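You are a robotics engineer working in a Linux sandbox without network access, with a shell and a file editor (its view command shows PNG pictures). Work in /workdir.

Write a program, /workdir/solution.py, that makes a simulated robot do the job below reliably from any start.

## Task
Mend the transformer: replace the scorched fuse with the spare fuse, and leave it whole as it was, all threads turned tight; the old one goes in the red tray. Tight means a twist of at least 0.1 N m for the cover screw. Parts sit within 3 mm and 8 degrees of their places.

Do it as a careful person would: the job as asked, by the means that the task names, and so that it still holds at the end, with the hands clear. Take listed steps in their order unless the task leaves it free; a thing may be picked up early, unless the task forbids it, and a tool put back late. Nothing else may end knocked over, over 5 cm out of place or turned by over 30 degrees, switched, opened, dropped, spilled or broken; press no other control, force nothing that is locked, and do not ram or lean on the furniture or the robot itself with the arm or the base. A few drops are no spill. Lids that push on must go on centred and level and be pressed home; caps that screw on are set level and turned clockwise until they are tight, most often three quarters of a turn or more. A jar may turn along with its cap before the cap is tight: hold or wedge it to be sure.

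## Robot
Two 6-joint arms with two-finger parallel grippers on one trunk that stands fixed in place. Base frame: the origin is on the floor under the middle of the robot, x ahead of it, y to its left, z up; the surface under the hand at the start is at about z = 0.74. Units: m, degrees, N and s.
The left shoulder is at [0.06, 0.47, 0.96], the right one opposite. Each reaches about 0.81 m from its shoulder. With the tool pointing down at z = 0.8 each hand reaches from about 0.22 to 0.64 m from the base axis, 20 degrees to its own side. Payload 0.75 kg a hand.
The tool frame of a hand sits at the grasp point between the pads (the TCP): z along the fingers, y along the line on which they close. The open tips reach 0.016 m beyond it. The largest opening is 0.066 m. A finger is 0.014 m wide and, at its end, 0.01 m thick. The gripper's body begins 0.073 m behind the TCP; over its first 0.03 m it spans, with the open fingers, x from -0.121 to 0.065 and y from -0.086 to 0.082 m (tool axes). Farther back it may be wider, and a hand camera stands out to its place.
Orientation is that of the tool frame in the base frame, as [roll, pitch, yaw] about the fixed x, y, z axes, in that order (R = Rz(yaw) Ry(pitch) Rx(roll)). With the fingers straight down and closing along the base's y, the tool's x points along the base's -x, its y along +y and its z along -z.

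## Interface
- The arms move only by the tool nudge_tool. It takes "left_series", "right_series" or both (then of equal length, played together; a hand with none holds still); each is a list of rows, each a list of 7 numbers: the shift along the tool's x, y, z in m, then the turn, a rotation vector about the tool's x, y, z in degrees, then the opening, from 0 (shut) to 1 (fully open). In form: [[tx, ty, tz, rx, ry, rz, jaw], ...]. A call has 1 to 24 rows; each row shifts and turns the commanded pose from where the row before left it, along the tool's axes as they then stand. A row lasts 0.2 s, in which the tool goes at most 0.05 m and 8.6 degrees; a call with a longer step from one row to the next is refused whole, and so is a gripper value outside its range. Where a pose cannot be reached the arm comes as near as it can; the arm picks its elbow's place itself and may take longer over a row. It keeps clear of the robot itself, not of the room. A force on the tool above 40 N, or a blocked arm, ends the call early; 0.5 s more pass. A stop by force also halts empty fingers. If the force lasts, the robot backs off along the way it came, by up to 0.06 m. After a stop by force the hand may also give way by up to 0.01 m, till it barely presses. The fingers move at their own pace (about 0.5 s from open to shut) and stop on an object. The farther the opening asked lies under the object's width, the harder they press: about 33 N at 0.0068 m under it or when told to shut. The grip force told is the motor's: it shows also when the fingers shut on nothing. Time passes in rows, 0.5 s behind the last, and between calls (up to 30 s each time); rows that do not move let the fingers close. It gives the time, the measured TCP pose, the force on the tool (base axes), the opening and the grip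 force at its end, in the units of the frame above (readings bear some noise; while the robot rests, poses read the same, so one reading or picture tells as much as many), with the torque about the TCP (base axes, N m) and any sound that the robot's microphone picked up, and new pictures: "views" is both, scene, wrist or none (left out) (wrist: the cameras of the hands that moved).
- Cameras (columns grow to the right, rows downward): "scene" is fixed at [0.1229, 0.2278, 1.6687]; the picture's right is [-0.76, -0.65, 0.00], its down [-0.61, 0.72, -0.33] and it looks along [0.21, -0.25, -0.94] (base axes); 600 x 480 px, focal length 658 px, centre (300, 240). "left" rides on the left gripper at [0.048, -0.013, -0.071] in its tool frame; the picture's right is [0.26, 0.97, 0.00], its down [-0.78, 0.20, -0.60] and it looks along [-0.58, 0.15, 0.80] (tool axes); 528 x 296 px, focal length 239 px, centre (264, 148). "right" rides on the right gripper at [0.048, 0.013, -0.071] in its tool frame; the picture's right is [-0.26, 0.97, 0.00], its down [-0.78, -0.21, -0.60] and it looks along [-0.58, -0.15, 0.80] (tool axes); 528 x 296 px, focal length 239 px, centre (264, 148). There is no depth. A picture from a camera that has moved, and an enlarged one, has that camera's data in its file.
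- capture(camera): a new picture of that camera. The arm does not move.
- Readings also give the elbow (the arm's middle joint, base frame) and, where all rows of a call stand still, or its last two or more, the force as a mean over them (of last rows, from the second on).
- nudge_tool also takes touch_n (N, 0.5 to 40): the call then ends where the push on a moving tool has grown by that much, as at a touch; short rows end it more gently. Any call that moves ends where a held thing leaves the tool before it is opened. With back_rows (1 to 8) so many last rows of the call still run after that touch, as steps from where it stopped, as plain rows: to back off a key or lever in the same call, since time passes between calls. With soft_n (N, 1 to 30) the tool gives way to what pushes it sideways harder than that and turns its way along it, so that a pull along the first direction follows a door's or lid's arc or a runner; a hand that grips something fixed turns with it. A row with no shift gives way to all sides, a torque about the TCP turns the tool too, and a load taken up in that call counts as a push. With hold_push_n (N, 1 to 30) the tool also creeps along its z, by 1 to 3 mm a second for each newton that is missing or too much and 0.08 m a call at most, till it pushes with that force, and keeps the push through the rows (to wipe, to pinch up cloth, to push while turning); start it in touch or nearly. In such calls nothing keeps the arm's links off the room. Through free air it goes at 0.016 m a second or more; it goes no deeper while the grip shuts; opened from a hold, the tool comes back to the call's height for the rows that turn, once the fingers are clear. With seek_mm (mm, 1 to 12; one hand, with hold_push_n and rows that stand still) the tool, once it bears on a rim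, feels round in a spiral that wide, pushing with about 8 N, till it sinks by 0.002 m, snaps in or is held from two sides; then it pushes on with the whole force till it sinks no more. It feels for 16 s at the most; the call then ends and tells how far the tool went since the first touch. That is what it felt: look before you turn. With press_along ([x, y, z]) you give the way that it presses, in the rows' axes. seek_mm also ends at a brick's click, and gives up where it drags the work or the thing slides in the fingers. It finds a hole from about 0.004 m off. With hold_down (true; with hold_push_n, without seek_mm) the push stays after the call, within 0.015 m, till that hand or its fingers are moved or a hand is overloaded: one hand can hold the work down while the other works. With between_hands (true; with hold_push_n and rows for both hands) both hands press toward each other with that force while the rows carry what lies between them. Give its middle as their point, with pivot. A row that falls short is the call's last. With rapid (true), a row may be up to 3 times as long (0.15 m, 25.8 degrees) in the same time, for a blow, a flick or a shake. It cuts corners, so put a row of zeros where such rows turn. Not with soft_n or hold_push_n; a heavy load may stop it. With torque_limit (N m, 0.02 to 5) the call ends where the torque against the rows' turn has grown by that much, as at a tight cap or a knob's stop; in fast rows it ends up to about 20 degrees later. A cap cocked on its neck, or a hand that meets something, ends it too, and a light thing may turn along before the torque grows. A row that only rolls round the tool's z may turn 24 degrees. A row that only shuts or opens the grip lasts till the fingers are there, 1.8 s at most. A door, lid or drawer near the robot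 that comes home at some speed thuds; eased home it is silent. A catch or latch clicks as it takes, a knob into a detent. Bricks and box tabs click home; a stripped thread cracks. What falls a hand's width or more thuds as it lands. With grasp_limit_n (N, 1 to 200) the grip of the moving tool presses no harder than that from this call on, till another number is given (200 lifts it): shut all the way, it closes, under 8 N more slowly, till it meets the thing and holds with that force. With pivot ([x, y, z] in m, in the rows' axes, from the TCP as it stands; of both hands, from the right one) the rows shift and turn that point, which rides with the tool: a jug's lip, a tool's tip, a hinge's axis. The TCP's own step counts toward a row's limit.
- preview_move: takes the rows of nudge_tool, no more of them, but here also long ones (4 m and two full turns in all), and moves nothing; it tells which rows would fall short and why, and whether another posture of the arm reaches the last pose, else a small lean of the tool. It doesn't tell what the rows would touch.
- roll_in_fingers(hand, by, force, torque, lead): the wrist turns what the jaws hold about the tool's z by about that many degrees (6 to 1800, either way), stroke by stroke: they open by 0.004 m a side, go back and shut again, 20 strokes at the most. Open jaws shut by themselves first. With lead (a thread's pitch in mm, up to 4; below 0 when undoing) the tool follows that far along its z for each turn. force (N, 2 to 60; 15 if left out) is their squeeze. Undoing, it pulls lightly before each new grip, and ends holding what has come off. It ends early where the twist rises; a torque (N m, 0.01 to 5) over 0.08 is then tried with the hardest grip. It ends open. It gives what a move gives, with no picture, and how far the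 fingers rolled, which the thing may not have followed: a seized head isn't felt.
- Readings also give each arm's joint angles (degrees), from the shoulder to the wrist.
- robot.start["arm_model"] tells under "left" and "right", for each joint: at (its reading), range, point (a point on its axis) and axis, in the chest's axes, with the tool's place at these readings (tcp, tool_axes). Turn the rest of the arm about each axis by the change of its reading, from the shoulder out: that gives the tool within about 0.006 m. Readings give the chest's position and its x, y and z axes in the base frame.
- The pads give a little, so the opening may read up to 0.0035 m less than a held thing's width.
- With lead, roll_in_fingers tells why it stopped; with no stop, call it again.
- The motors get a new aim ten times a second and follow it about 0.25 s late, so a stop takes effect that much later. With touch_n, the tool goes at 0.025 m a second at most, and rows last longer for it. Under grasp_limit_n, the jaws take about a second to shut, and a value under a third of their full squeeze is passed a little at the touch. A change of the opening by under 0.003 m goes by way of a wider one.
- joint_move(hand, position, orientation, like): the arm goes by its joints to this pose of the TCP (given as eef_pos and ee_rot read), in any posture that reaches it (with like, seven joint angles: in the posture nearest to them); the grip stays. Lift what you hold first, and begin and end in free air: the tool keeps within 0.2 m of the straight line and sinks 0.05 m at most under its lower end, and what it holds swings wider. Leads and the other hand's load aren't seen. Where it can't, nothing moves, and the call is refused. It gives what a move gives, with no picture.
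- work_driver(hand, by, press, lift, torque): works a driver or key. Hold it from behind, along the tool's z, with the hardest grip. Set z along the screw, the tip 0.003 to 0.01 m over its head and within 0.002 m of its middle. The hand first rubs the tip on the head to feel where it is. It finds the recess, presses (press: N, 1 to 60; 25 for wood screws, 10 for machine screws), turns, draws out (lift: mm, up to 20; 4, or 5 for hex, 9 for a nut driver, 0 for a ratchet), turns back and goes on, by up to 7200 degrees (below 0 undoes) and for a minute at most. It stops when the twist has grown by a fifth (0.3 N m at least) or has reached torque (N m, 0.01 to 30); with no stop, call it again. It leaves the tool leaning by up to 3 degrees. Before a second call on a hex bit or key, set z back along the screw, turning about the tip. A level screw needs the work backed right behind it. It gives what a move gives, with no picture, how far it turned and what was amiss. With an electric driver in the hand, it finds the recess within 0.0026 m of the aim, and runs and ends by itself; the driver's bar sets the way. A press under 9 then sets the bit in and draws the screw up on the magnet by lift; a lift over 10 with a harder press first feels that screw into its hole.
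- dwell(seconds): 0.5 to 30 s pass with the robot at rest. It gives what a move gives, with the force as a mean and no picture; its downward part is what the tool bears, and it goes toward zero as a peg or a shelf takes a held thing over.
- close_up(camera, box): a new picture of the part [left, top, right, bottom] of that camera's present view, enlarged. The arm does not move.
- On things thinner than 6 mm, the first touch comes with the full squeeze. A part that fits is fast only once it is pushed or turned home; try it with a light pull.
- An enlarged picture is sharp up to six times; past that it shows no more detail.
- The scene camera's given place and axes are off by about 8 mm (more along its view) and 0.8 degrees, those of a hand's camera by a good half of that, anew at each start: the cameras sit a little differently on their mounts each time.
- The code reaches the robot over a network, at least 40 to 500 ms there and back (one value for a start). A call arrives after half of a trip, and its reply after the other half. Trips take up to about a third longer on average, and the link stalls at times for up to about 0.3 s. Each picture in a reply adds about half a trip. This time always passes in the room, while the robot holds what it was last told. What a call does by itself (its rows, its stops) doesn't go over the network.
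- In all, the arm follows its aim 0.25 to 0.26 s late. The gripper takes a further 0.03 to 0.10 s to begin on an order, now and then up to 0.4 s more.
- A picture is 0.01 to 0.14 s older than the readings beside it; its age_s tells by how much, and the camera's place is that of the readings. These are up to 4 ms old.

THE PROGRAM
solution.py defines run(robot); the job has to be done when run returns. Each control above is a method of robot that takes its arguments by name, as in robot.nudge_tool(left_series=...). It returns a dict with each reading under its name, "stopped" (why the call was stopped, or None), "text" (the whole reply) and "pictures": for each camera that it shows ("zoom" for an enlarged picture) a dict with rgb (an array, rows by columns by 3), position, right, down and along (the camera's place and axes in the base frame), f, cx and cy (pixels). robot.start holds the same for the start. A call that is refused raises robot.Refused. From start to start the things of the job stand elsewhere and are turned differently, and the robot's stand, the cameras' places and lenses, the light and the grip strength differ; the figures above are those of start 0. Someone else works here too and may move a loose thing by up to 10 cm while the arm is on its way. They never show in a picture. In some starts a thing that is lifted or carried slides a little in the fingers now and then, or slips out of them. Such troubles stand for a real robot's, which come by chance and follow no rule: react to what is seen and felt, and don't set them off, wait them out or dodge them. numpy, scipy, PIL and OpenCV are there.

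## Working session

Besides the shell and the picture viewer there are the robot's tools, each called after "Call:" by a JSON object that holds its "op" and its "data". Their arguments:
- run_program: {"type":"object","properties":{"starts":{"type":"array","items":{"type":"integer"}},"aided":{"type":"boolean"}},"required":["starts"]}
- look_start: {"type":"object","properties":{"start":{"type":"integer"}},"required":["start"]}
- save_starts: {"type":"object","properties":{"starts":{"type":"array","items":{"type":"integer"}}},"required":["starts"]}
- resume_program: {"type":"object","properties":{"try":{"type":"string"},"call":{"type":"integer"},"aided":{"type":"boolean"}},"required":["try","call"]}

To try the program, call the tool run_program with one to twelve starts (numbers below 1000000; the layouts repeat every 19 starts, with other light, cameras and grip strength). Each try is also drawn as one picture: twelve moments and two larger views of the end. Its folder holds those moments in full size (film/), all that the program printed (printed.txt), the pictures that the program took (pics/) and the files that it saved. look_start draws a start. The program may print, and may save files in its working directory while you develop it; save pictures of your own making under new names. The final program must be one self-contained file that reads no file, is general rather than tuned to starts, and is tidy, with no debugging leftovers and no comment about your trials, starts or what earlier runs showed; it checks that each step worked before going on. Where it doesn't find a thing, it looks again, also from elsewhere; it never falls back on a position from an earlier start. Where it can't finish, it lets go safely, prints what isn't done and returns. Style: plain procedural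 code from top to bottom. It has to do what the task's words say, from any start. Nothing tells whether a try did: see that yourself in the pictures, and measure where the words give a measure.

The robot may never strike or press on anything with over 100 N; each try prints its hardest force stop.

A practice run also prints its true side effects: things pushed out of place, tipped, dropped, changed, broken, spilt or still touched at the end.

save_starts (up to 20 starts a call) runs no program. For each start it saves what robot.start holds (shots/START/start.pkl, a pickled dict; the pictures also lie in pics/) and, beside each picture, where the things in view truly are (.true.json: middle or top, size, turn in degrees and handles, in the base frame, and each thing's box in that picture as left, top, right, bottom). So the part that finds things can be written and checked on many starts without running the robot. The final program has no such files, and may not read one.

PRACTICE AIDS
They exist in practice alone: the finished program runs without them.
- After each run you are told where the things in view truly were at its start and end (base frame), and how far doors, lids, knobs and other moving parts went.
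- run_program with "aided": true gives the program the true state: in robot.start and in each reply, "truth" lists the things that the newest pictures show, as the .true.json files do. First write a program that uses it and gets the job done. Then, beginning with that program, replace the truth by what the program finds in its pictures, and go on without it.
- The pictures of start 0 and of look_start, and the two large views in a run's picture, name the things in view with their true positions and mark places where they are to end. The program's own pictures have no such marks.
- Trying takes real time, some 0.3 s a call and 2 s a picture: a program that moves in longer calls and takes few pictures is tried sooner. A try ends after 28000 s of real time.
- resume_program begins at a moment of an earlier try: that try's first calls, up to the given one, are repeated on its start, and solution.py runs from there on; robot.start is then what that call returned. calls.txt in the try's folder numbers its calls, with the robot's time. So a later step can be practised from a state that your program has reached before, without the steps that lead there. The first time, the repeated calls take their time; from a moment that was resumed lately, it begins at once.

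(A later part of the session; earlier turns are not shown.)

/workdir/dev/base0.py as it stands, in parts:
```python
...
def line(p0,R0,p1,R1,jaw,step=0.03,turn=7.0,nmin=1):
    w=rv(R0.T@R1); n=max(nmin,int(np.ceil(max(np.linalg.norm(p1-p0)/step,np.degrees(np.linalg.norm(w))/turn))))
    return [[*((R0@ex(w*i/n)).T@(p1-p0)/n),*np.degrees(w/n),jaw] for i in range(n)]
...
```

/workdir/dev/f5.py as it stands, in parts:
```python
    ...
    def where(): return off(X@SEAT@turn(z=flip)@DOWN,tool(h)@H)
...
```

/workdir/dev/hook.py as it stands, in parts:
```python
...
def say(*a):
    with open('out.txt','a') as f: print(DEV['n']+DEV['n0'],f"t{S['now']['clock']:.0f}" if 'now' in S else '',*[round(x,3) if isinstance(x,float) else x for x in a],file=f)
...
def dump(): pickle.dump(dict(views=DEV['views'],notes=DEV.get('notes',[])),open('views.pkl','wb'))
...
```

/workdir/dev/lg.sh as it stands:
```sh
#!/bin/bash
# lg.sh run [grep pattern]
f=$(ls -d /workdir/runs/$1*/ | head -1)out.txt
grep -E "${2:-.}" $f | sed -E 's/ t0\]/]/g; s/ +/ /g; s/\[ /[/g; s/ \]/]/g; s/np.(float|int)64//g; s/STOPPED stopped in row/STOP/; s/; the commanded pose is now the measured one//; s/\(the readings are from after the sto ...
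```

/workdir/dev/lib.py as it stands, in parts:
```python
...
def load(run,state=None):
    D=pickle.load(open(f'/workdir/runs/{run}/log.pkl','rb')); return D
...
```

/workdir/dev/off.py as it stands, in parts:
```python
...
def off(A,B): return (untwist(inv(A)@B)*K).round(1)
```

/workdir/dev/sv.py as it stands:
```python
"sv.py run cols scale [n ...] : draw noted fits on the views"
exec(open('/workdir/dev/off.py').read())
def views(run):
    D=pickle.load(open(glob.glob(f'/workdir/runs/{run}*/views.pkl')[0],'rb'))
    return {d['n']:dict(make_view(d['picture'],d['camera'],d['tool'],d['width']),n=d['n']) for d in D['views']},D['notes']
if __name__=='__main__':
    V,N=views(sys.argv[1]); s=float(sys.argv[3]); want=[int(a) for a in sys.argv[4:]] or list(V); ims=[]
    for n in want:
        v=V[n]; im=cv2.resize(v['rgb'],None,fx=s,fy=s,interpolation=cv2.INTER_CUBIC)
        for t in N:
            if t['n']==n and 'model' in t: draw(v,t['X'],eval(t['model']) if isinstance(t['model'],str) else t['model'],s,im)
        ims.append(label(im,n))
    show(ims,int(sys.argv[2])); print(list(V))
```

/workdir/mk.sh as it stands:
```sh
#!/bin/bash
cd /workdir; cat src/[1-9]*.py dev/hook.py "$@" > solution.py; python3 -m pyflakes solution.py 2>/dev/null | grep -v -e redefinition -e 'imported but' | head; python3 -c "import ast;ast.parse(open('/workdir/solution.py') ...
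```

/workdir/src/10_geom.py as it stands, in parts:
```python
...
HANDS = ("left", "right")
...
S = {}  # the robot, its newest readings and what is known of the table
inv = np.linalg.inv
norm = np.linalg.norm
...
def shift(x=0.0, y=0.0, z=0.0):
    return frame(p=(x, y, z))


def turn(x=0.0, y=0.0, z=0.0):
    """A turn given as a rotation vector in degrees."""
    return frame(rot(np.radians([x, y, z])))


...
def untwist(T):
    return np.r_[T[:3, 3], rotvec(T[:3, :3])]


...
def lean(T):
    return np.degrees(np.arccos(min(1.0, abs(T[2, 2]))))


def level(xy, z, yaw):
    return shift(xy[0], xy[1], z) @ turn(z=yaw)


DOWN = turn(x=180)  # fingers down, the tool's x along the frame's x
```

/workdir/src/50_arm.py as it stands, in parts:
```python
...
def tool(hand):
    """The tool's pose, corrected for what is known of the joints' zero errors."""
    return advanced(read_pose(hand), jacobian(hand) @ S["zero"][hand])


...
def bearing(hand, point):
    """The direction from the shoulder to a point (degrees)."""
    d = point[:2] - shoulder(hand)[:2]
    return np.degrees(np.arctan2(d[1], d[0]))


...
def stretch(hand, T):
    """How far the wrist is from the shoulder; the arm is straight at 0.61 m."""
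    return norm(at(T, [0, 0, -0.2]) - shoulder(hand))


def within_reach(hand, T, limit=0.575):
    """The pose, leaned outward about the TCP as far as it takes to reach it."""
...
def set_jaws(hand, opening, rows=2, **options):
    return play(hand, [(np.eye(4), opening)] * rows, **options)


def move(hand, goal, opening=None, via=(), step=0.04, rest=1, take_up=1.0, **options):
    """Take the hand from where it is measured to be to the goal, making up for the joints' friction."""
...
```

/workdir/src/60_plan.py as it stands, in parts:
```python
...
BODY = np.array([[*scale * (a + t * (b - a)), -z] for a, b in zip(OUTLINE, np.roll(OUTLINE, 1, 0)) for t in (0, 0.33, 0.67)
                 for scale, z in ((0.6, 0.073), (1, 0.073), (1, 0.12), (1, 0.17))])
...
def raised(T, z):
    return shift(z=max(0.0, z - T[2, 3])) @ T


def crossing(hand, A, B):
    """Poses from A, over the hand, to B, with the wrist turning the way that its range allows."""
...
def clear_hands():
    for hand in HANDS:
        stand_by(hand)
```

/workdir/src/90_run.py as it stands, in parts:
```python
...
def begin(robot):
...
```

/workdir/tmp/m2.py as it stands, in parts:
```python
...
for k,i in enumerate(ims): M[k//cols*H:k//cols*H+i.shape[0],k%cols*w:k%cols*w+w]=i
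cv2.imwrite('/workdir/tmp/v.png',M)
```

View /workdir/tmp/a.png

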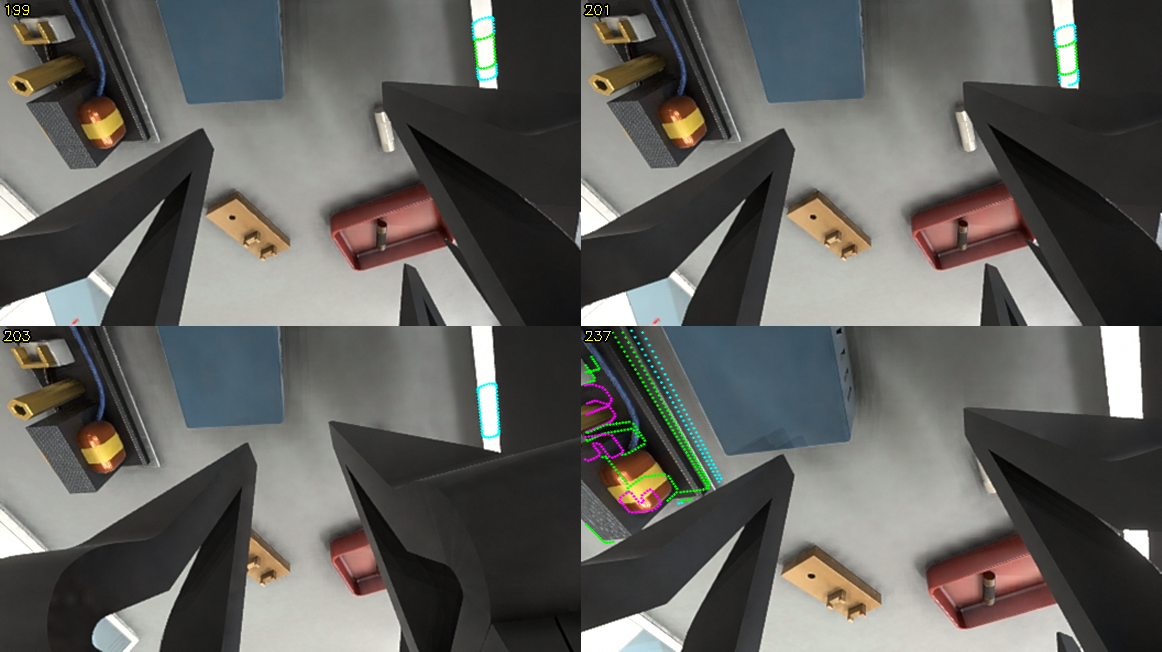

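```bash
cd /workdir; cat > dev/g7.py <<'E'
@spied
def run(robot):
    begin(robot); hand='right'
    for h in HANDS: move(h, within_reach(h, raised(tool(h), 1.05)))
    clear_hands()
    for (x,y,z,roll) in [(0.202,0.078,0.7755,0),(0.202,0.078,0.7755,90),(0.202,0.078,0.7755,-90),(0.25,0.07,0.757,0),(0.25,0.07,0.757,120),(0.25,0.07,0.757,-120)]:
        p=np.array([x,y,z]); G=level(p[:2],z,180+bearing(hand,p)-roll)@DOWN
        route=crossing(hand,tool(hand),raised(G,0.9))[::6]+[raised(G,0.9),G]
        rows=[];T=tool(hand)
        for B in route:
            d=untwist(inv(T)@B); rows.append([*map(float,d[:3].round(4)),*map(float,np.degrees(d[3:]).round(1)),1.0]); T=B
        r=robot.preview_move(**{hand+'_series':rows})
        say(x,y,z,roll,len(rows),[k for k in r],r['text'])
E
./mk.sh dev/g7.py
```

```text
(no output)
```

Call:
{"op": "run_program", "data": {"starts": [56], "aided": true}}

```text
start 56: the program ran to its end; ended at 8 s after 10 calls; force stops 0; side effects: none; picture: runs/041_start56/film.png
truly, at the start (base frame, m): transformer base middle [0.35, -0.175, 0.768], turned -81.0 degrees; blue transformer cover middle [0.348, -0.161, 0.772], turned -81.0 degrees; spare fuse middle [0.202, 0.078, 0.764], turned -53.0 degrees; cover screw middle [0.348, -0.161, 0.796], turned -81.0 degrees; red tray top [0.345, 0.021, 0.744], turned 81.0 degrees; red tray middle [0.345, 0.021, 0.752], turned 81.0 degrees; orange screwdriver middle [0.339, -0.375, 0.85], turned -74.0 degrees; wooden fuse rest middle [0.214, 0.064, 0.751], turned -53.0 degrees; wooden tool stand middle [0.337, -0.37, 0.773], turned -68.0 degrees; transformer leaflet middle [0.597, -0.15, 0.873], turned -98.0 degrees
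truly, at the end (base frame, m): transformer base middle [0.35, -0.175, 0.768], turned -81.0 degrees; blue transformer cover middle [0.348, -0.161, 0.772], turned -81.0 degrees; spare fuse middle [0.202, 0.078, 0.764], turned -53.0 degrees; cover screw middle [0.348, -0.161, 0.796], turned -81.0 degrees; red tray top [0.345, 0.021, 0.744], turned 81.0 degrees; orange screwdriver middle [0.339, -0.375, 0.85], turned -74.0 degrees; wooden tool stand middle [0.337, -0.37, 0.773], turned -68.0 degrees; cream cord switch middle [0.42, 0.55, 0.748], turned -20.0 degrees; brown mailer right inner wall middle [0.295, 0.631, 0.741], turned to 0.0 degrees (shut 90.0, open 0.0); wooden fuse rest middle [0.214, 0.064, 0.751], turned -53.0 degrees; brown mailer right wall top middle [0.295, 0.67, 0.741], turned to 0.0 degrees (shut 90.0, open 0.0)
truly, parts that move: brown mailer right inner wall turns from 90 (shut) to 0 (open) degrees: 0 at the start, 0 to 0 on the way, 0 at the end; brown mailer right wall top turns from 90 (shut) to 0 (open) degrees: 0 at the start, 0 to 0 on the way, 0 at the end
```

```bash
cd /workdir; tail -n +3 runs/041_start56/out.txt | cut -c1-700
```

```text
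4 t8 0.202 0.078 0.775 0 5 ['stopped', 'text', 'right hand would fall short', 'truth', 'pictures'] right hand would fall short: row 5 (row 5: the arm would meet the robot's body; short by 0.068 m and 0.0 degrees; no clear posture reaches the last pose from here)
4 t8 0.202 0.078 0.775 90 5 ['stopped', 'text', 'right hand would fall short', 'truth', 'pictures'] right hand would fall short: row 5 (row 5: the arm would meet the robot's body; short by 0.032 m and 0.0 degrees; no clear posture reaches the last pose from here)
4 t8 0.202 0.078 0.775 -90 6 ['stopped', 'text', 'right hand would fall short', 'truth', 'pictures'] right hand would fall short: row 6 (row 6: the arm would meet the robot's body; short by 0.034 m and 0.0 degrees; no clear posture reaches the last pose from here)
4 t8 0.25 0.07 0.757 0 5 ['stopped', 'text', 'every row is in reach', 'truth', 'pictures'] every row is in reach
4 t8 0.25 0.07 0.757 120 5 ['stopped', 'text', 'every row is in reach', 'truth', 'pictures'] every row is in reach
4 t8 0.25 0.07 0.757 -120 6 ['stopped', 'text', 'every row is in reach', 'truth', 'pictures'] every row is in reach
```

```bash
cd /workdir; cat > dev/g7.py <<'E'
@spied
def run(robot):
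    begin(robot); rng=np.random.default_rng(1); out=[]
    for h in HANDS: move(h, within_reach(h, raised(tool(h), 1.05)))
    clear_hands()
    for i in range(1500):
        hand=HANDS[i%5>0]; sg=1 if hand=='right' else -1
        p=np.array([rng.uniform(.18,.3),sg*rng.uniform(-.3,.14),rng.choice([.757,.775,.8,.84,.9,1.0])]); roll=rng.uniform(-155,155)
        G=level(p[:2],p[2],180+bearing(hand,p)-roll)@DOWN@turn(y=rng.choice([0,0,0,0,-20,20]))
        if stretch(hand,G)>0.594: continue
        A=shift(0.33-p[0],-0.06*sg,0)@raised(G,0.9)
        route=crossing(hand,tool(hand),A)[::6]+[A,G]
        rows=[];T=tool(hand)
        for B in route:
            d=untwist(inv(T)@B); rows.append([*map(float,d[:3].round(4)),*map(float,np.degrees(d[3:]).round(1)),1.0]); T=B
        r=robot.preview_move(**{hand+'_series':rows})
        out.append((hand,G,roll,len(rows),r['text']))
    pickle.dump(dict(out=out,model=S['model'],chest=S['now']['chest position']),open('grid.pkl','wb'))
E
./mk.sh dev/g7.py
```

```text
(no output)
```

Call:
{"op": "run_program", "data": {"starts": [56], "aided": true}}

```text
start 56: the program ran to its end; ended at 111 s after 1283 calls; force stops 0; side effects: none; picture: runs/042_start56/film.png
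truly, at the start (base frame, m): transformer base middle [0.35, -0.175, 0.768], turned -81.0 degrees; blue transformer cover middle [0.348, -0.161, 0.772], turned -81.0 degrees; spare fuse middle [0.202, 0.078, 0.764], turned -53.0 degrees; cover screw middle [0.348, -0.161, 0.796], turned -81.0 degrees; red tray top [0.345, 0.021, 0.744], turned 81.0 degrees; red tray middle [0.345, 0.021, 0.752], turned 81.0 degrees; orange screwdriver middle [0.339, -0.375, 0.85], turned -74.0 degrees; wooden fuse rest middle [0.214, 0.064, 0.751], turned -53.0 degrees; wooden tool stand middle [0.337, -0.37, 0.773], turned -68.0 degrees; transformer leaflet middle [0.597, -0.15, 0.873], turned -98.0 degrees
truly, at the end (base frame, m): transformer base middle [0.35, -0.175, 0.768], turned -81.0 degrees; blue transformer cover middle [0.348, -0.161, 0.772], turned -81.0 degrees; spare fuse middle [0.202, 0.078, 0.764], turned -53.0 degrees; cover screw middle [0.348, -0.161, 0.796], turned -81.0 degrees; red tray top [0.345, 0.021, 0.744], turned 81.0 degrees; orange screwdriver middle [0.339, -0.375, 0.85], turned -74.0 degrees; wooden tool stand middle [0.337, -0.37, 0.773], turned -68.0 degrees; cream cord switch middle [0.42, 0.55, 0.748], turned -20.0 degrees; brown mailer right inner wall middle [0.295, 0.631, 0.741], turned to 0.0 degrees (shut 90.0, open 0.0); wooden fuse rest middle [0.214, 0.064, 0.751], turned -53.0 degrees; brown mailer right wall top middle [0.295, 0.67, 0.741], turned to 0.0 degrees (shut 90.0, open 0.0)
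truly, parts that move: brown mailer right inner wall turns from 90 (shut) to 0 (open) degrees: 0 at the start, 0 to 0 on the way, 0 at the end; brown mailer right wall top turns from 90 (shut) to 0 (open) degrees: 0 at the start, 0 to 0 on the way, 0 at the end
```

```bash
cd /workdir; cat > tmp/g.py <<'E'
exec(open('/workdir/dev/off.py').read())
import re,collections
D=pickle.load(open('runs/042_start56/grid.pkl','rb')); S['model']=D['model']; S['now']={'chest position':D['chest']}
O=D['out']; print(collections.Counter(re.sub(r'[\d.]+','#',o[4])[:110] for o in O).most_common(6))
bad=np.array(['body' in o[4] for o in O]); oth=np.array(['short' in o[4] for o in O])&~bad
im=np.full((900,1500,3),255,np.uint8)
for o,b,t in zip(O,bad,oth):
    hand,G,roll=o[:3]; sg=1 if hand=='right' else -1
    if lean(G)>1: continue
    k=[.757,.775,.8,.84,.9,1.0].index(round(G[2,3],3)); 
    u=int((k%2)*750+ (G[1,3]*sg+.31)*1600); v=int((k//2)*300+20+(G[0,3]-.18)*2000)
    c=(0,0,255) if b else (255,0,0) if t else (0,160,0)
    d=-G[:2,0]; cv2.circle(im,(u,v),3,c,-1); cv2.line(im,(u,v),(int(u+14*d[1]*sg),int(v+14*d[0])),c,1)
cv2.imwrite('tmp/v.png',im)
E
python3 tmp/g.py
```

```text
[('every row is in reach', 985), ("right hand would fall short: row # (row #: the arm would meet the robot's body; short by # m and # degrees; no", 238), ("left hand would fall short: row # (row #: the arm would meet the robot's body; short by # m and # degrees; no ", 56)]
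```

View /workdir/tmp/v.png

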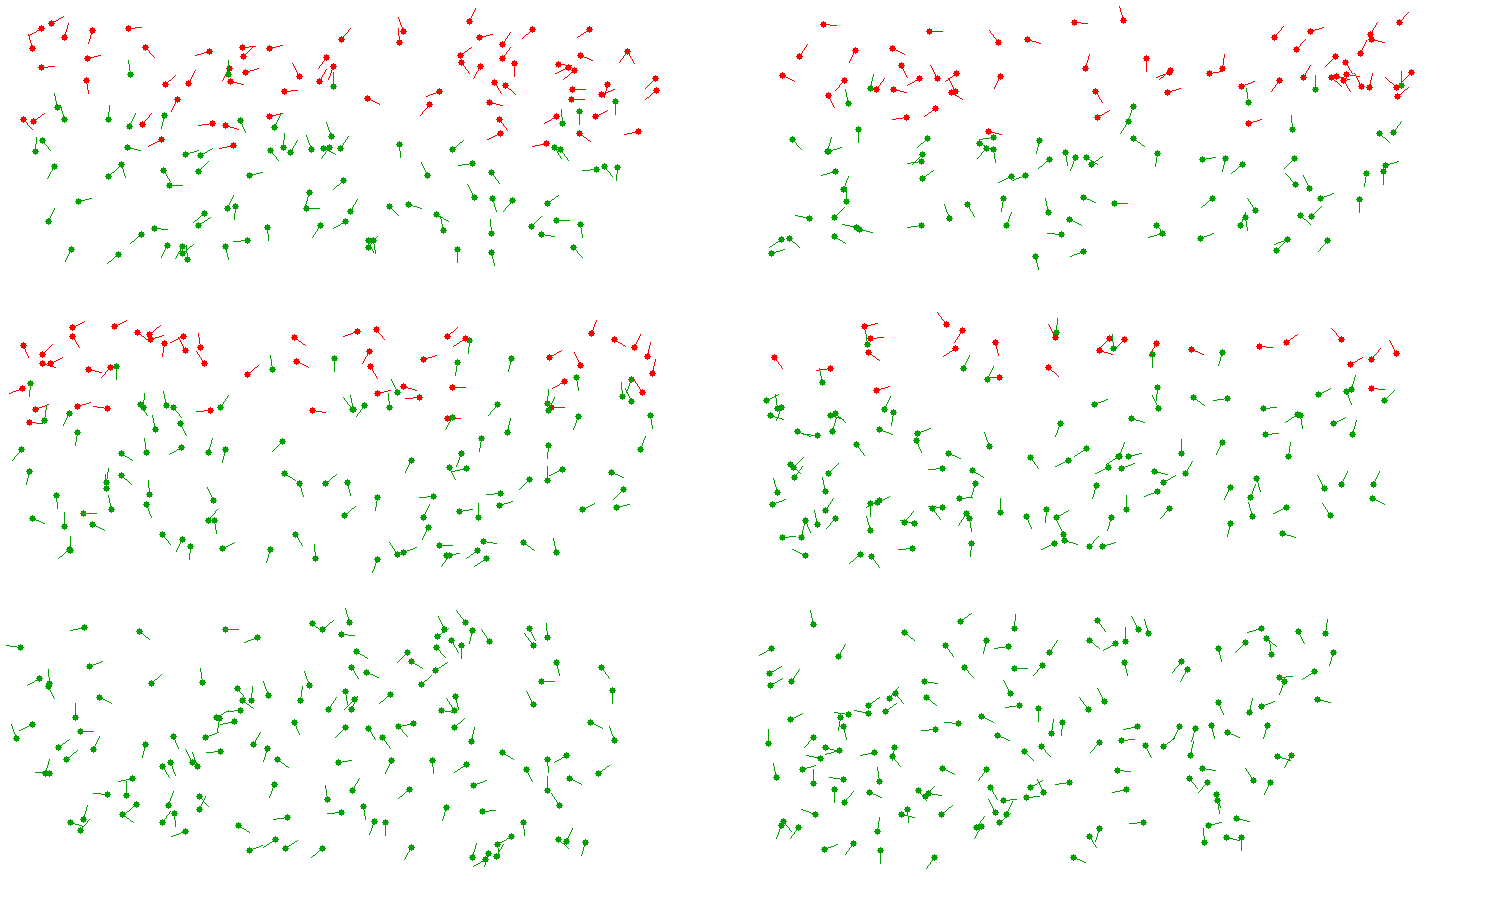

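```bash
cd /workdir; cat > tmp/g.py <<'E'
exec(open('/workdir/dev/off.py').read())
import re,collections
from scipy.optimize import differential_evolution as de
D=pickle.load(open('runs/042_start56/grid.pkl','rb')); O=D['out']
bad=np.array(['body' in o[4] for o in O]); G=np.array([o[1] for o in O])
def clear(P,X0,Z0):
    W=np.einsum('nij,kj->nki',G[:,:3,:3],P)+G[:,None,:3,3]
    out=np.stack([W[...,0]-X0,W[...,2]-Z0],-1)
    return (norm(out.clip(0),axis=2)+out.max(2).clip(None,0)).min(1)
def loss(c): return np.mean(np.logaddexp(0,np.where(bad,c,-c)/0.002))
r=de(lambda p:loss(clear(BODY,p[0],p[1])-p[2]),[(.05,.2),(.8,1.0),(0,.04)],seed=0,maxiter=30); c=clear(BODY,*r.x[:2])-r.x[2]; print(r.x,r.fun,((c<0)!=bad).sum())
def pts(p): return np.array([[p[0],p[1],-p[2]],[p[0],-p[1],-p[2]],[p[3],p[4],-p[5]],[p[3],-p[4],-p[5]],[p[6],0,-p[7]]])
r=de(lambda p:loss(clear(pts(p),p[8],p[9])-p[10]),[(-.03,.03),(.03,.1),(.03,.15),(0,.1),(0,.05),(.03,.17),(-.13,0),(.03,.17),(.05,.2),(.8,1.0),(0,.04)],seed=0,maxiter=150,popsize=10); p=r.x; c=clear(pts(p),p[8],p[9])-p[10]; print((p*1e3).round(),r.fun,((c<0)!=bad).sum(),c[bad].max(),c[~bad].min())
E
time python3 tmp/g.py
```

```text
[0.13 0.91 0.  ] 0.968565407672011 155
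[  -3.   42.   30.   13.   49.   85. -113.  136.  155.  836.   40.] 0.03908490999581204 15 0.010267209011318688 -0.00608696332538592
real	1m31.372s
user	1m30.251s
sys	0m4.275s
```

```bash
cd /workdir; dev/lg.sh 040_start54 'seat|hanging|hung|peck|down|TROUBLE|released|range' 190 | sed 's/\[base.*//' | head -40;  dev/lg.sh 040_start54 'offset' 100 | head -24
```

```text
20 t42 stroke range ((0.069), (-120), (120))
164 t267 released [cover [.236, .181, .767] y-83] 
239 t352 seated .48 [.4 -.3 -.5 -. -1.2 -.5] [spare [.232, -.082, .772] y-82 t44] 
249 t359 seat [233.08 -42. 802.63] 809.38 
275 t385 hanging [.27 1.09]
286 t405 hung [screw [.222, -.044, .813] y-49 t3] [cover [.222, -.043, .789] y-82 t3] 
287 t405 hanging [.31 1.08]
298 t425 hung [screw [.222, -.045, .813] y-49 t3] [cover [.223, -.043, .789] y-82 t3] 
299 t425 hanging [.43 1.05]
310 t446 hung [screw [.222, -.045, .813] y-49 t3] [cover [.223, -.043, .789] y-82 t3] 
311 t446 hanging [.45 1.07]
322 t466 hung [screw [.222, -.045, .813] y-49 t3] [cover [.223, -.043, .789] y-82 t3] 
323 t466 hanging [.39 .99]
334 t486 hung [screw [.222, -.045, .813] y-49 t3] [cover [.223, -.044, .789] y-82 t3] 
335 t486 hanging [.53 .94]
346 t508 hung [screw [.222, -.045, .813] y-49 t3] [cover [.223, -.044, .789] y-82 t3] 
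346 t508 TROUBLE close_transformer the cover does not go down over the base with its screw in the post [cover [.223, -.044, .789] y-82 t3] 
362 t532 released [cover [.24, .159, .767] y-84] 
372 t540 seat [233.02 -39.42 802.63] 809.831 
399 t567 hanging [.1 .32]
410 t586 hung [screw [.221, -.04, .815] y-49 t3] [cover [.222, -.039, .791] y-82 t3] 
411 t586 hanging [.23 .21]
422 t607 hung [screw [.222, -.041, .815] y-49 t3] [cover [.223, -.039, .791] y-82 t3] 
423 t607 hanging [.31 .29]
434 t629 hung [screw [.222, -.041, .815] y-49 t3] [cover [.223, -.04, .791] y-82 t3] 
435 t629 hanging [.33 .28]
446 t650 hung [screw [.221, -.041, .815] y-48 t3] [cover [.222, -.039, .792] y-81 t3] 
447 t650 hanging [.35 .15]
458 t671 hung [screw [.221, -.041, .815] y-48 t3] [cover [.222, -.039, .792] y-81 t3] 
459 t671 hanging [.41 .17]
470 t694 hung [screw [.221, -.041, .815] y-48 t3] [cover [.222, -.039, .792] y-81 t3] 
470 t694 TROUBLE close_transformer the cover does not go down over the base with its screw in the post [cover [.222, -.039, .792] y-81 t3] 
486 t716 released [cover [.239, .163, .767] y-86] 
496 t724 seat [232.3 -38.26 802.63] 810.216 
522 t750 hanging [-1.22 .65]
533 t770 hung [screw [.221, -.039, .813] y-48 t3] [cover [.222, -.039, .79] y-82 t3] 
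534 t770 hanging [-1.11 .59]
545 t790 hung [screw [.221, -.039, .813] y-48 t3] [cover [.222, -.039, .79] y-82 t3] 
546 t790 hanging [-1.05 .6]
557 t811 hung [screw [.221, -.04, .813] y-48 t3] [cover [.222, -.04, .79] y-82 t3] 
161 t264 offset [-.2 1.8 -1.7 .5 -.1 -.2] F=[1.0, -.9, 7.3] Tz=-.03 w=53.7 
274 t385 offset [.6 -1.3 18.7 -. -.8 -.1] F=[1.6, -3.9, 3.4] Tz=-.04 w=53.7 
275 t385 offset [.9 -.2 18.7 -. -.8 -.1] F=[1.6, -3.9, 3.4] Tz=-.04 w=53.7 
276 t387 offset [.7 -.5 16.9 -. -.7 -.1] F=[-1.3, 3.7, 4.2] Tz=-.05 w=53.7 
277 t388 offset [.8 -.5 16.5 -. -.7 -.1] F=[-1.5, 7.3, 7.7] Tz=-.05 w=53.7 
278 t390 offset [1.4 -.7 16.2 -.1 -.3 -.3] F=[-.6, 4.6, 9.7] Tz=-.15 w=53.7 
279 t392 offset [1.5 -.7 16.1 -.1 -.3 -.3] F=[-2.1, 4.1, 10.7] Tz=-.11 w=53.7 
280 t393 offset [1.5 -.7 16. -.1 -.3 -.3] F=[-1.6, 3.8, 9.8] Tz=-.11 w=53.7 
281 t395 offset [1.5 -.7 15.9 -.1 -.3 -.3] F=[-1.3, 3.9, 10.5] Tz=-.17 w=53.7 
282 t396 offset [1.5 -.7 15.9 -.1 -.3 -.3] F=[-1.2, 4.7, 11.4] Tz=-.15 w=53.7 
283 t398 offset [1.2 -1.8 15.9 -.1 -.3 -.3] F=[-1.6, 4.3, 10.1] Tz=-.12 w=53.7 
284 t402 offset [1.3 -1.8 15.9 -.1 -.3 -.3] F=[-1.0, 3.5, 11.6] Tz=-.13 w=53.7 
286 t405 offset [1.2 -1.8 15.9 -.1 -.6 -.3] F=[-1.3, 3.4, 10.2] Tz=-.11 w=53.7 
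286 t405 offset [1.2 -1.8 15.9 -.1 -.6 -.3] F=[-1.3, 3.4, 10.2] Tz=-.11 w=53.7 
287 t405 offset [1.5 -.7 15.9 -.1 -.6 -.3] F=[-1.3, 3.4, 10.2] Tz=-.11 w=53.7 
288 t407 offset [1.5 -.7 15.8 -.1 -.6 -.3] F=[-1.8, 2.3, 9.9] Tz=-.15 w=53.7 
289 t409 offset [1.6 -.7 15.8 -.1 -.6 -.3] F=[-.9, 3.5, 10.3] Tz=-.13 w=53.7 
290 t410 offset [1.6 -.7 15.8 -.1 -.6 -.3] F=[-.5, 3.5, 10.0] Tz=-.14 w=53.7 
291 t412 offset [1.6 -.7 15.8 -.1 -.6 -.3] F=[-1.1, 2.7, 11.2] Tz=-.14 w=53.7 
292 t414 offset [1.6 -.7 15.8 -.1 -.6 -.3] F=[-1.1, 3.0, 11.2] Tz=-.19 w=53.7 
293 t415 offset [1.6 -.7 15.8 -.1 -.6 -.3] F=[-1.3, 2.7, 10.2] Tz=-.16 w=53.7 
294 t417 offset [1.6 -.7 15.8 -.1 -.6 -.3] F=[.1, 2.6, 11.2] Tz=-.12 w=53.7 
295 t418 offset [1.4 -1.8 15.8 -.1 -.6 -.3] F=[-.5, 2.4, 11.2] Tz=-.14 w=53.7 
296 t422 offset [1.4 -1.7 15.8 -.2 -.6 -.3] F=[-1.0, 2.8, 11.2] Tz=-.14 w=53.7 
```

```bash
cd /workdir; dev/lg.sh 040_start51 . 170 | sed -n '/MARK tighten/,$p' | grep -E 'stroke|STOP|TROUBLE|lag|inspect|feel' | sed 's/\[base.*//' | head -60
```

```text
291 t421 inspect 6.231 [-.23 -.16] [screw [.281, -.303, .802] y55] [cover [.282, -.303, .772] y-71]
291 t421 stroke range ((0.069), (-120), (120))
298 t430 feel .641 F=[2.6, 1.3, 8.2] Tz=-.1 w=25.7 
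306 t442 stroke True 239.341 F=[-1.6, -1.9, 2.4] Tz=0.02 w=9.9 [screw [.281, -.303, .801] y179] 
309 t446 lag 2.341 rise 5.335 
314 t456 stroke True 239.183 F=[-3.5, -1.5, 5.2] Tz=0.08 w=10.1 [screw [.282, -.303, .801] y-58] 
317 t460 lag 2.183 rise 4.671 TIPPED
317 t460 TROUBLE tighten_screw the cover screw seems to have tipped over [cover [.282, -.303, .772] y-71] 
324 t468 inspect 5.328 [-.64 -.27] [screw [.282, -.303, .801] y-58] [cover [.282, -.303, .772] y-71]
324 t468 stroke range ((0.069), (-120), (120))
331 t477 feel .78 F=[.6, .2, 8.9] Tz=-.02 w=26.5 
339 t490 stroke True 239.181 F=[-2.2, -2.5, 2.9] Tz=0.16 w=9.5 [screw [.282, -.303, .8] y83] 
342 t494 lag 17.181 rise 4.006 
348 t506 stroke True 238.692 F=[-4.8, -2.4, 12.1] Tz=0.15 w=9.7 [screw [.282, -.302, .8] y-153] 
351 t509 lag 4.692 rise 3.343 
355 t518 stroke True 238.679 F=[.9, 1.4, 1.4] Tz=0.07 w=9.8 [screw [.281, -.303, .799] y-15] 
358 t522 lag 16.679 rise 2.68 
364 t534 stroke True 238.975 F=[-1.5, 2.0, .2] Tz=0.07 w=9.6 [screw [.281, -.303, .798] y117] 
367 t537 lag 13.975 rise 2.017 
371 t546 stroke True 238.676 F=[1.0, 2.0, 2.3] Tz=0.12 w=9.7 [screw [.281, -.303, .797] y-119] 
374 t550 lag 1.676 rise 1.354 
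379 t560 stroke True 239.086 F=[4.2, 2.9, 1.4] Tz=0.11 w=9.8 [screw [.281, -.303, .797] y-2] 
382 t564 TROUBLE tighten_screw the cover screw is not to be seen [cover [.282, -.304, .772] y-72] 
386 t570 stroke range ((0.069), (-120), (120))
393 t579 feel .787 F=[-.7, -.5, 7.4] Tz=-.04 w=26.4 
401 t589 stroke True 239.026 F=[.9, 3.3, 2.3] Tz=0.06 w=9.1 [screw [.281, -.304, .796] y126] 
404 t593 lag 5.026 rise .69 
410 t611 stroke True 118.327 F=[-1.9, -1.1, 7.5] Tz=0.17 w=9.8 [screw [.282, -.303, .796] y38] 
413 t614 lag 31.327 rise .69 
418 t629 stroke True 118.802 F=[1.1, -1.5, 9.9] Tz=0.11 w=9.6 [screw [.282, -.303, .796] y36] 
421 t632 lag 31.802 rise .69 
428 t650 stroke True 119.086 F=[-2.3, -2.0, 7.8] Tz=0.03 w=9.0 [screw [.283, -.302, .796] y35] 
431 t653 lag 29.086 rise .69 
435 t667 stroke True 118.87 F=[-3.3, -3.4, 7.8] Tz=0.13 w=9.2 [screw [.283, -.302, .796] y33] 
438 t670 lag 25.87 rise .69 
442 t684 stroke True 118.785 F=[-2.3, -1.5, 11.1] Tz=0.19 w=9.4 [screw [.283, -.302, .796] y32] 
445 t687 lag 28.785 rise .69 
451 t704 stroke True 119.528 F=[-5.1, -5.3, 7.1] Tz=0.06 w=9.3 [screw [.283, -.302, .796] y31] 
454 t706 lag 23.528 rise .69 
460 t723 stroke True 118.554 F=[-1.4, -1.8, 9.6] Tz=0.18 w=9.3 [screw [.284, -.301, .796] y30] 
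463 t726 lag 31.554 rise .69 
468 t742 stroke True 118.788 F=[-2.3, -2.4, 8.4] Tz=0.14 w=9.2 [screw [.284, -.301, .796] y29] 
471 t745 lag 28.788 rise .69 
475 t758 stroke True 118.663 F=[.7, .9, 9.8] Tz=-.03 w=9.3 [screw [.284, -.301, .796] y28] 
478 t761 lag 28.663 rise .69 
483 t777 stroke True 118.969 F=[-2.1, .0, 8.4] Tz=0.07 w=9.2 [screw [.284, -.301, .796] y27] 
486 t780 lag 25.969 rise .69 
491 t795 stroke True 118.606 F=[-.7, .0, 9.3] Tz=0.1 w=9.4 [screw [.284, -.301, .796] y26] 
494 t798 lag 31.606 rise .69 
498 t812 stroke True 118.775 F=[.4, 1.0, 8.8] Tz=0.01 w=9.2 [screw [.284, -.301, .796] y26] 
501 t815 lag 22.775 rise .69 
506 t830 stroke True 118.804 F=[.6, -.1, 7.1] Tz=0.08 w=9.4 [screw [.284, -.301, .796] y25] 
509 t833 lag 31.804 rise .69 
514 t849 stroke True 119.082 F=[3.3, .9, 10.8] Tz=0.07 w=9.3 [screw [.284, -.301, .796] y24] 
517 t852 lag 29.082 rise .69 
521 t865 stroke True 118.842 F=[-1.8, 1.0, 8.2] Tz=0.19 w=9.2 [screw [.284, -.301, .796] y24] 
524 t868 lag 22.842 rise .69 
529 t885 stroke True 118.981 F=[1.0, .2, 13.3] Tz=0.03 w=9.2 [screw [.284, -.301, .796] y23] 
532 t888 lag 31.981 rise .69 
536 t901 stroke True 119.299 F=[-3.4, -1.7, 1.0] Tz=0.04 w=9.3 [screw [.284, -.301, .796] y20] 
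```

```bash
cd /workdir; sed -i 's/; print(list(V))//' dev/sv.py; python3 dev/sv.py 040_start51 3 0.8 309 317 342 374 382 413; dev/lg.sh 040_start51 . 170 | grep -E 'STOP|sight' | awk '$1>300 && $1<384 || /STOP/' | cut -c1-110;  dev/lg.sh 040_start51 'stroke T|lag' 110 | head -6; dev/lg.sh 040_start54 'seat |hanging|hung|peck|down|offset' 120 | tail -14
```

```text
58 t103 STOP 3 (right hand): the force on the tool passed its limit at 40 N 
59 t104 STOP 2 (right hand): the force on the tool passed its limit at 40 N 
301 t431 sight [-2.17 -.61] 33 [screw [.281, -.303, .802] y55]
309 t446 sight [.81 -.5] 66 [screw [.281, -.303, .801] y178]
317 t460 sight [-2.37 -1.02] 9 [screw [.282, -.303, .801] y-58]
329 t473 sight [-.76 -.9] 9 [screw [.282, -.303, .801] y-58]
334 t478 sight [-.17 -.6] 12 [screw [.282, -.303, .801] y-58]
342 t494 sight [1.8 -.59] 60 [screw [.282, -.303, .8] y83]
351 t509 sight [-.42 -1.02] 6 [screw [.282, -.303, .799] y-153]
358 t522 sight [-4.07 -.29] 54 [screw [.281, -.303, .799] y-15]
367 t537 sight [1.32 -1.53] 9 [screw [.281, -.303, .798] y117]
374 t550 sight [.75 -.71] 42 [screw [.282, -.303, .797] y-119]
589 t1014 STOP 3 (right hand): the force on the tool passed its limit at 40 N 
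842 t1565 STOP 9 (right hand): the torque grew by the amount asked
35 t63 stroke True -239.962 F=[-5.4, -2.9, 9.1] Tz=0.05 w=10.0 [screw [.28, -.302, .797] y172] [base [.284, -.
38 t67 lag 6.038 rise .667 
43 t77 stroke True -239.674 F=[-.1, .2, 6.6] Tz=0.01 w=9.7 [screw [.279, -.302, .797] y50] [base [.284, -.315,
46 t81 lag 2.674 rise 1.332 
51 t92 stroke True -239.379 F=[-3.9, -1.7, 11.5] Tz=-.06 w=9.7 [screw [.279, -.302, .798] y-73] [base [.284, -
54 t96 lag 5.379 rise 1.997 
647 t935 offset [-.8 .2 14. -.2 -. .1] F=[-.6, 3.5, 2.9] Tz=-.05 w=53.7 
648 t936 offset [-1.1 .1 10.1 -.7 .2 .2] F=[-2.6, 7.8, .9] Tz=-.04 w=53.7 
649 t940 offset [1.9 .1 11.9 -.5 -.6 -.3] F=[6.3, -16.6, -4.8] Tz=-.04 w=53.7 
650 t945 offset [-.7 .5 12.4 -.5 .1 -.1] F=[-5.2, 12.5, .2] Tz=0.02 w=53.7 
651 t946 offset [.8 -. 12.8 -.5 -.2 .3] F=[-2.1, 6.6, 1.5] Tz=-.07 w=53.7 
652 t947 offset [-1. . 11.1 -.7 .4 -.1] F=[-4.6, 11.9, .9] Tz=0.05 w=53.7 
653 t949 offset [.4 .1 11.3 -.6 .1 -.2] F=[-3.9, 10.9, 1.9] Tz=-.04 w=53.7 
653 t949 offset [.4 -.8 11.3 -.6 .1 -.2] F=[-3.9, 10.9, 1.9] Tz=-.04 w=53.7 
654 t952 offset [1.5 -.1 3.3 -.3 .2 .1] F=[-.9, 2.3, 3.1] Tz=-.08 w=53.7 
655 t952 offset [1.4 -. 3.3 -.4 .2 .] F=[-.9, 2.3, 3.1] Tz=-.08 w=53.7 
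655 t952 offset [1.4 -. 3.3 -.4 .2 .] F=[-.9, 2.3, 3.1] Tz=-.08 w=53.7 
656 t952 peck [-1.89 -.85] [screw [.226, -.039, .802] y-50] [cover [.226, -.039, .777] y-81 t1] [base [.228, -.052, .768
659 t956 offset [1.6 .3 -.6 -.5 .2 -.2] F=[.7, .6, 4.3] Tz=-.03 w=53.7 
660 t956 down [-2.52 -.29] [screw [.226, -.039, .802] y-50] [cover [.226, -.039, .773] y-81 t1] [base [.228, -.053, .768
```

View /workdir/tmp/v.png

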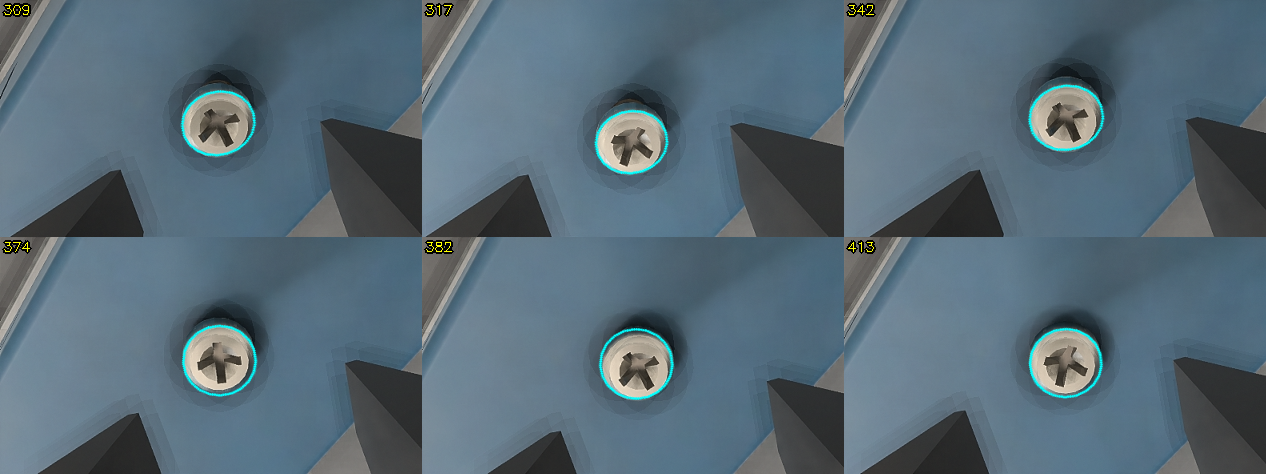

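```bash
cd /workdir; dev/lg.sh 040_start51 . 130 | awk '($1>=55 && $1<=64) || ($1>=585 && $1<=590)' | grep -v locate; dev/lg.sh 040_start49 . 200 | grep -B6 -A3 'STOP.*40' ; cat src/30_vision.py | sed -n 95,200p
```

```text
57 t101 land [-.4 -.2 1.] F=[-.1, -1.3, 12.7] Tz=-.1 w=26.4 
58 t103 STOP 3 (right hand): the force on the tool passed its limit at 40 N 
58 t103 stroke False .0 F=[.4, 1.3, 2.2] Tz=-.03 w=13.5 [screw [.279, -.302, .798] y-72] [base [.284, -.315, .768] y-72]
59 t104 STOP 2 (right hand): the force on the tool passed its limit at 40 N 
60 t105 travel right [.28 -.3 .84] z .86 room .023
63 t107 sight [-1.19 -.38] 87 [screw [.279, -.302, .798] y-72]
63 t107 lag .0 rise 1.997 
586 t1008 sight [.77 -1.23] 0 [screw [.285, -.3, .796] y17]
586 t1008 lag 32.481 rise .69 
588 t1012 land [.3 1. .6] F=[.5, 1.2, 5.6] Tz=-.1 w=26.1 
589 t1014 STOP 3 (right hand): the force on the tool passed its limit at 40 N 
590 t1023 stroke True 119.399 F=[-1.2, -.2, 9.0] Tz=0.1 w=9.0 [screw [.285, -.301, .796] y17] [base [.289, -.314, .768] y-74]
198 t312 locate .632 [-.4 . . -.3 .8 .1]
198 t312 at fuse [.07 -.04 .75] F=[-6.0, -9.1, 2.9] Tz=-.02 w=29.9 
199 t313 gripped spare [spare [.341, .083, .765] y-98 t18]
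201 t315 fuse in hand spare .152 .985 [1.3 .1 1.4 . 1.2 .3] [2.63 -.15 7.91]
201 t315 travel right [.31 -.42 .79] z .9 room .022
205 t324 laid [.9 .7 4.6 .4 -.4 .1] F=[2.1, 1.9, 3.3] Tz=0.09 w=8.5 
206 t325 STOP 1 (right hand): the force on the tool passed its limit at 40 N 
208 t327 lies [spare [.306, -.43, .745] y-166 t9]
208 t327 travel right [.44 -.12 .86] z .94 room .021
210 t331 locate .735 [2.7 -12.7 .2 -2.2 .7 -.9]
def contours(view, X, model, spacing=3.0, everywhere=False):
    """The edges that the model shows at the pose X: points, picture normals and the change of warmth
    and lightness to be expected across them (zeros where any change will do)."""
    T = inv(view["camera"]) @ X
    outlines = [(i, *silhouette(view, T, part, spacing)) for i, part in enumerate(model) if part["outlined"]]
    owner = np.concatenate([np.full(len(points), i) for i, points, _ in outlines])
    points, normals = np.vstack([o[1] for o in outlines]), np.vstack([o[2] for o in outlines])
    C = at(T, points)
    side, eye = unit(outward(normals, C)), inv(T)[:3, 3]
    inner = first_hit(model, eye, (C - 0.3 * MM * side) @ T[:3, :3])
    outer = first_hit(model, eye, (C + 0.8 * MM * side) @ T[:3, :3])
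    warm = np.array([WARMTH.get(part["stuff"], 0) for part in model] + [0])
    light = np.array([LIGHTNESS.get(part["stuff"], 2) for part in model] + [2])
    warmer, lighter = np.sign(warm[inner] - warm[outer]), np.sign(light[inner] - light[outer])
    expected = np.c_[warmer, lighter * (warmer == 0)]
    keep = (inner == owner) & (expected.any(1) | (outer < 0))
    if not everywhere:
        keep &= in_sight(view, pixels(view, C))
    return points[keep], normals[keep], expected[keep]


def contrast(inside, outside, expected, light=None):
    change = (inside - outside) / (((inside + outside)[..., 1:] / 2 if light is None else light) + 0.3)
    return np.where(expected.any(-1), (change * expected).sum(-1), norm(change, axis=-1))


def find_edges(view, uv, normals, expected, reach):
    """The offset along each normal to the best edge within reach (px), and its strength."""
    t = np.arange(-np.ceil(reach) - 1, np.ceil(reach) + 1.01, 0.5)
    values = sample(view["traits"], uv[:, None] + normals[:, None] * t[:, None])
    g, t = contrast(values[:, :-4], values[:, 4:], expected[:, None], values[..., 1:].mean(1, keepdims=True)), t[2:-2]
    i, k = np.arange(len(uv)), np.argmax(g * (1 - 0.5 * (t / reach) ** 2), 1).clip(1, len(t) - 2)
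    for _ in range(2):
        k = (k + (g[i, k + 1] > g[i, k]) - (g[i, k - 1] > g[i, k]).astype(int)).clip(1, len(t) - 2)
    a, b, c = g[i, k - 1], g[i, k], g[i, k + 1]
    offset = t[k] + 0.5 * np.clip(0.5 * (a - c) / np.minimum(a - 2 * b + c, -1e-9), -1, 1)
    return offset, b * (b >= np.maximum(a, c))


def fit(views, model, guess, spread, reaches=(8, 5, 3, 2, 2), edges=contours):
    """Move the model from the guess until its edges lie on those of the views.

    spread: how far the guess may be off (m and degrees, along and about the model's axes).
    Returns the pose and the share of the model's edges that were found."""
    prior = np.diag(1 / np.r_[spread[:3], np.radians(spread[3:])] ** 2)
    X, found, total = guess, 0, 0
    for reach in reaches:
        matches, total = [], 0
        for view in views:
            points, normals, expected = edges(view, X, model)
            total += len(points)
            if len(points):
                zoom = max(1, view["f"] / 240) ** (0.8 if reach > 3 else 0.4) if view["tool"] is not None else 1
                uv = project(view, at(X, points))
                offset, strength = find_edges(view, uv, normals, expected, reach * zoom)
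                k = strength > 0.03
                uv = uv + offset[:, None] * normals
                matches.append((view, points[k], normals[k], uv[k], zoom, np.minimum(strength[k] / 0.12, 1)))
        for _ in range(4):
            A, b, found = prior.copy(), -prior @ untwist(inv(guess) @ X), 0
            for view, points, normals, uv, zoom, weight in matches:
                T = inv(view["camera"]) @ X
                C = at(T, points)
                miss = ((uv - pixels(view, C)) * normals).sum(1) / zoom
                slope = (outward(normals, C) * view["f"] / zoom / C[:, 2:]) @ T[:3, :3]
                J = np.c_[slope, np.cross(points, slope)]
                w = weight / (1 + (miss / (0.3 * reach)) ** 2) ** 2 * min(1, 3 / reach)
                A += J.T @ (J * w[:, None])
                b += J.T @ (w * miss)
                found += (abs(miss) < 0.9).sum()
            X = X @ twist(np.linalg.solve(A, b))
    return X, found / max(total, 20)


def search(view, model, guess, radius, yaws=(0,), scales=(1,)):
    """Try the model at the given turns all around the guess; returns the best pose and its score."""
    centre = np.vstack([part["points"] for part in model]).mean(0)
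    C = at(inv(view["camera"]) @ guess, centre)
    if C[2] < 0.02:
        return guess, 0.0
    span = radius * view["f"] / C[2]
    step = max(1.5, span / 14)
    grid = np.arange(-span, span + 0.1, step)
    offsets = np.array([(u, v) for u in grid for v in grid if np.hypot(u, v) <= span + 0.1])
    traits = cv2.GaussianBlur(view["traits"], (0, 0), 0.4 * step)
    visible = cv2.copyMakeBorder(1 - view["hidden"][1:-1, 1:-1], 1, 1, 1, 1, cv2.BORDER_CONSTANT).astype(np.float32)
    size = np.ptp(project(view, at(guess, np.vstack([part["points"] for part in model]))), axis=0).max()
    eye, best = view["camera"][:3, 3], (0.0, guess, offsets[0] * 0)
    for yaw in yaws:
        for scale in scales:
            X = guess @ shift(*centre) @ turn(z=yaw) @ shift(*-centre)
            X = shift(*(at(X, centre) - eye) * (1 / scale - 1)) @ X
            points, normals, expected = contours(view, X, model, max(2.0, size / 30), everywhere=True)
            if len(points) < 6:
                continue
            uv = project(view, at(X, points)) + offsets[:, None]
            g = contrast(sample(traits, uv - step * normals), sample(traits, uv + step * normals), expected)
            g = np.clip(g / 0.2, -0.5, 1) * np.where(expected.any(1), 1, 0.4)
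            score = (g * sample(visible, uv)).mean(1)
            if score.max() > best[0]:
                best = (score.max(), X, offsets[score.argmax()])
    score, X, offset = best
    middle = at(X, centre)
    return shift(*ground(view, project(view, middle) + offset, middle[2]) - middle) @ X, score
```

```bash
cd /workdir; cat > dev/g7.py <<'E'
import re
@spied
def run(robot):
    begin(robot); out=[]
    for h in HANDS: move(h, within_reach(h, raised(tool(h), 1.05)))
    clear_hands(); hand='right'
    for actual,opening,n in ((1,1,40),(1,.3,40),(.3,.3,350),(.8,.8,250)):
      set_jaws(hand,actual,3); rng=np.random.default_rng(2)
      for i in range(n):
        p=np.array([.12,rng.uniform(-.25,-.05),rng.uniform(.75,.85)]); roll=rng.uniform(-140,140)
        G=level(p[:2],p[2],180+bearing(hand,p+[.1,0,0])-roll)@DOWN@turn(*rng.uniform(-30,30,2)*(i%3>0))
        A=shift(0.2,0,0)@G
        route=crossing(hand,tool(hand),A)[::6]+[A,G]
        rows=[];T=tool(hand)
        for B in route:
            d=untwist(inv(T)@B); rows.append([*map(float,d[:3].round(4)),*map(float,np.degrees(d[3:]).round(1)),opening]); T=B
        r=robot.preview_move(**{hand+'_series':rows})
        out.append((actual,opening,G,len(rows),r['text']))
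    pickle.dump(dict(out=out),open('grid.pkl','wb'))
E
./mk.sh dev/g7.py
```

```text
(no output)
```

Call:
{"op": "run_program", "data": {"starts": [56], "aided": true}}

```text
start 56: the program ran to its end; ended at 68 s after 688 calls; force stops 0; side effects: none; picture: runs/043_start56/film.png
truly, at the start (base frame, m): transformer base middle [0.35, -0.175, 0.768], turned -81.0 degrees; blue transformer cover middle [0.348, -0.161, 0.772], turned -81.0 degrees; spare fuse middle [0.202, 0.078, 0.764], turned -53.0 degrees; cover screw middle [0.348, -0.161, 0.796], turned -81.0 degrees; red tray top [0.345, 0.021, 0.744], turned 81.0 degrees; red tray middle [0.345, 0.021, 0.752], turned 81.0 degrees; orange screwdriver middle [0.339, -0.375, 0.85], turned -74.0 degrees; wooden fuse rest middle [0.214, 0.064, 0.751], turned -53.0 degrees; wooden tool stand middle [0.337, -0.37, 0.773], turned -68.0 degrees; transformer leaflet middle [0.597, -0.15, 0.873], turned -98.0 degrees
truly, at the end (base frame, m): transformer base middle [0.35, -0.175, 0.768], turned -81.0 degrees; blue transformer cover middle [0.348, -0.161, 0.772], turned -81.0 degrees; spare fuse middle [0.202, 0.078, 0.764], turned -53.0 degrees; cover screw middle [0.348, -0.161, 0.796], turned -81.0 degrees; red tray top [0.345, 0.021, 0.744], turned 81.0 degrees; orange screwdriver middle [0.339, -0.375, 0.85], turned -74.0 degrees; wooden tool stand middle [0.337, -0.37, 0.773], turned -68.0 degrees; cream cord switch middle [0.42, 0.55, 0.748], turned -20.0 degrees; brown mailer right inner wall middle [0.295, 0.631, 0.741], turned to 0.0 degrees (shut 90.0, open 0.0); wooden fuse rest middle [0.214, 0.064, 0.751], turned -53.0 degrees; brown mailer right wall top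 middle [0.295, 0.67, 0.741], turned to 0.0 degrees (shut 90.0, open 0.0)
truly, parts that move: brown mailer right inner wall turns from 90 (shut) to 0 (open) degrees: 0 at the start, 0 to 0 on the way, 0 at the end; brown mailer right wall top turns from 90 (shut) to 0 (open) degrees: 0 at the start, 0 to 0 on the way, 0 at the end
```

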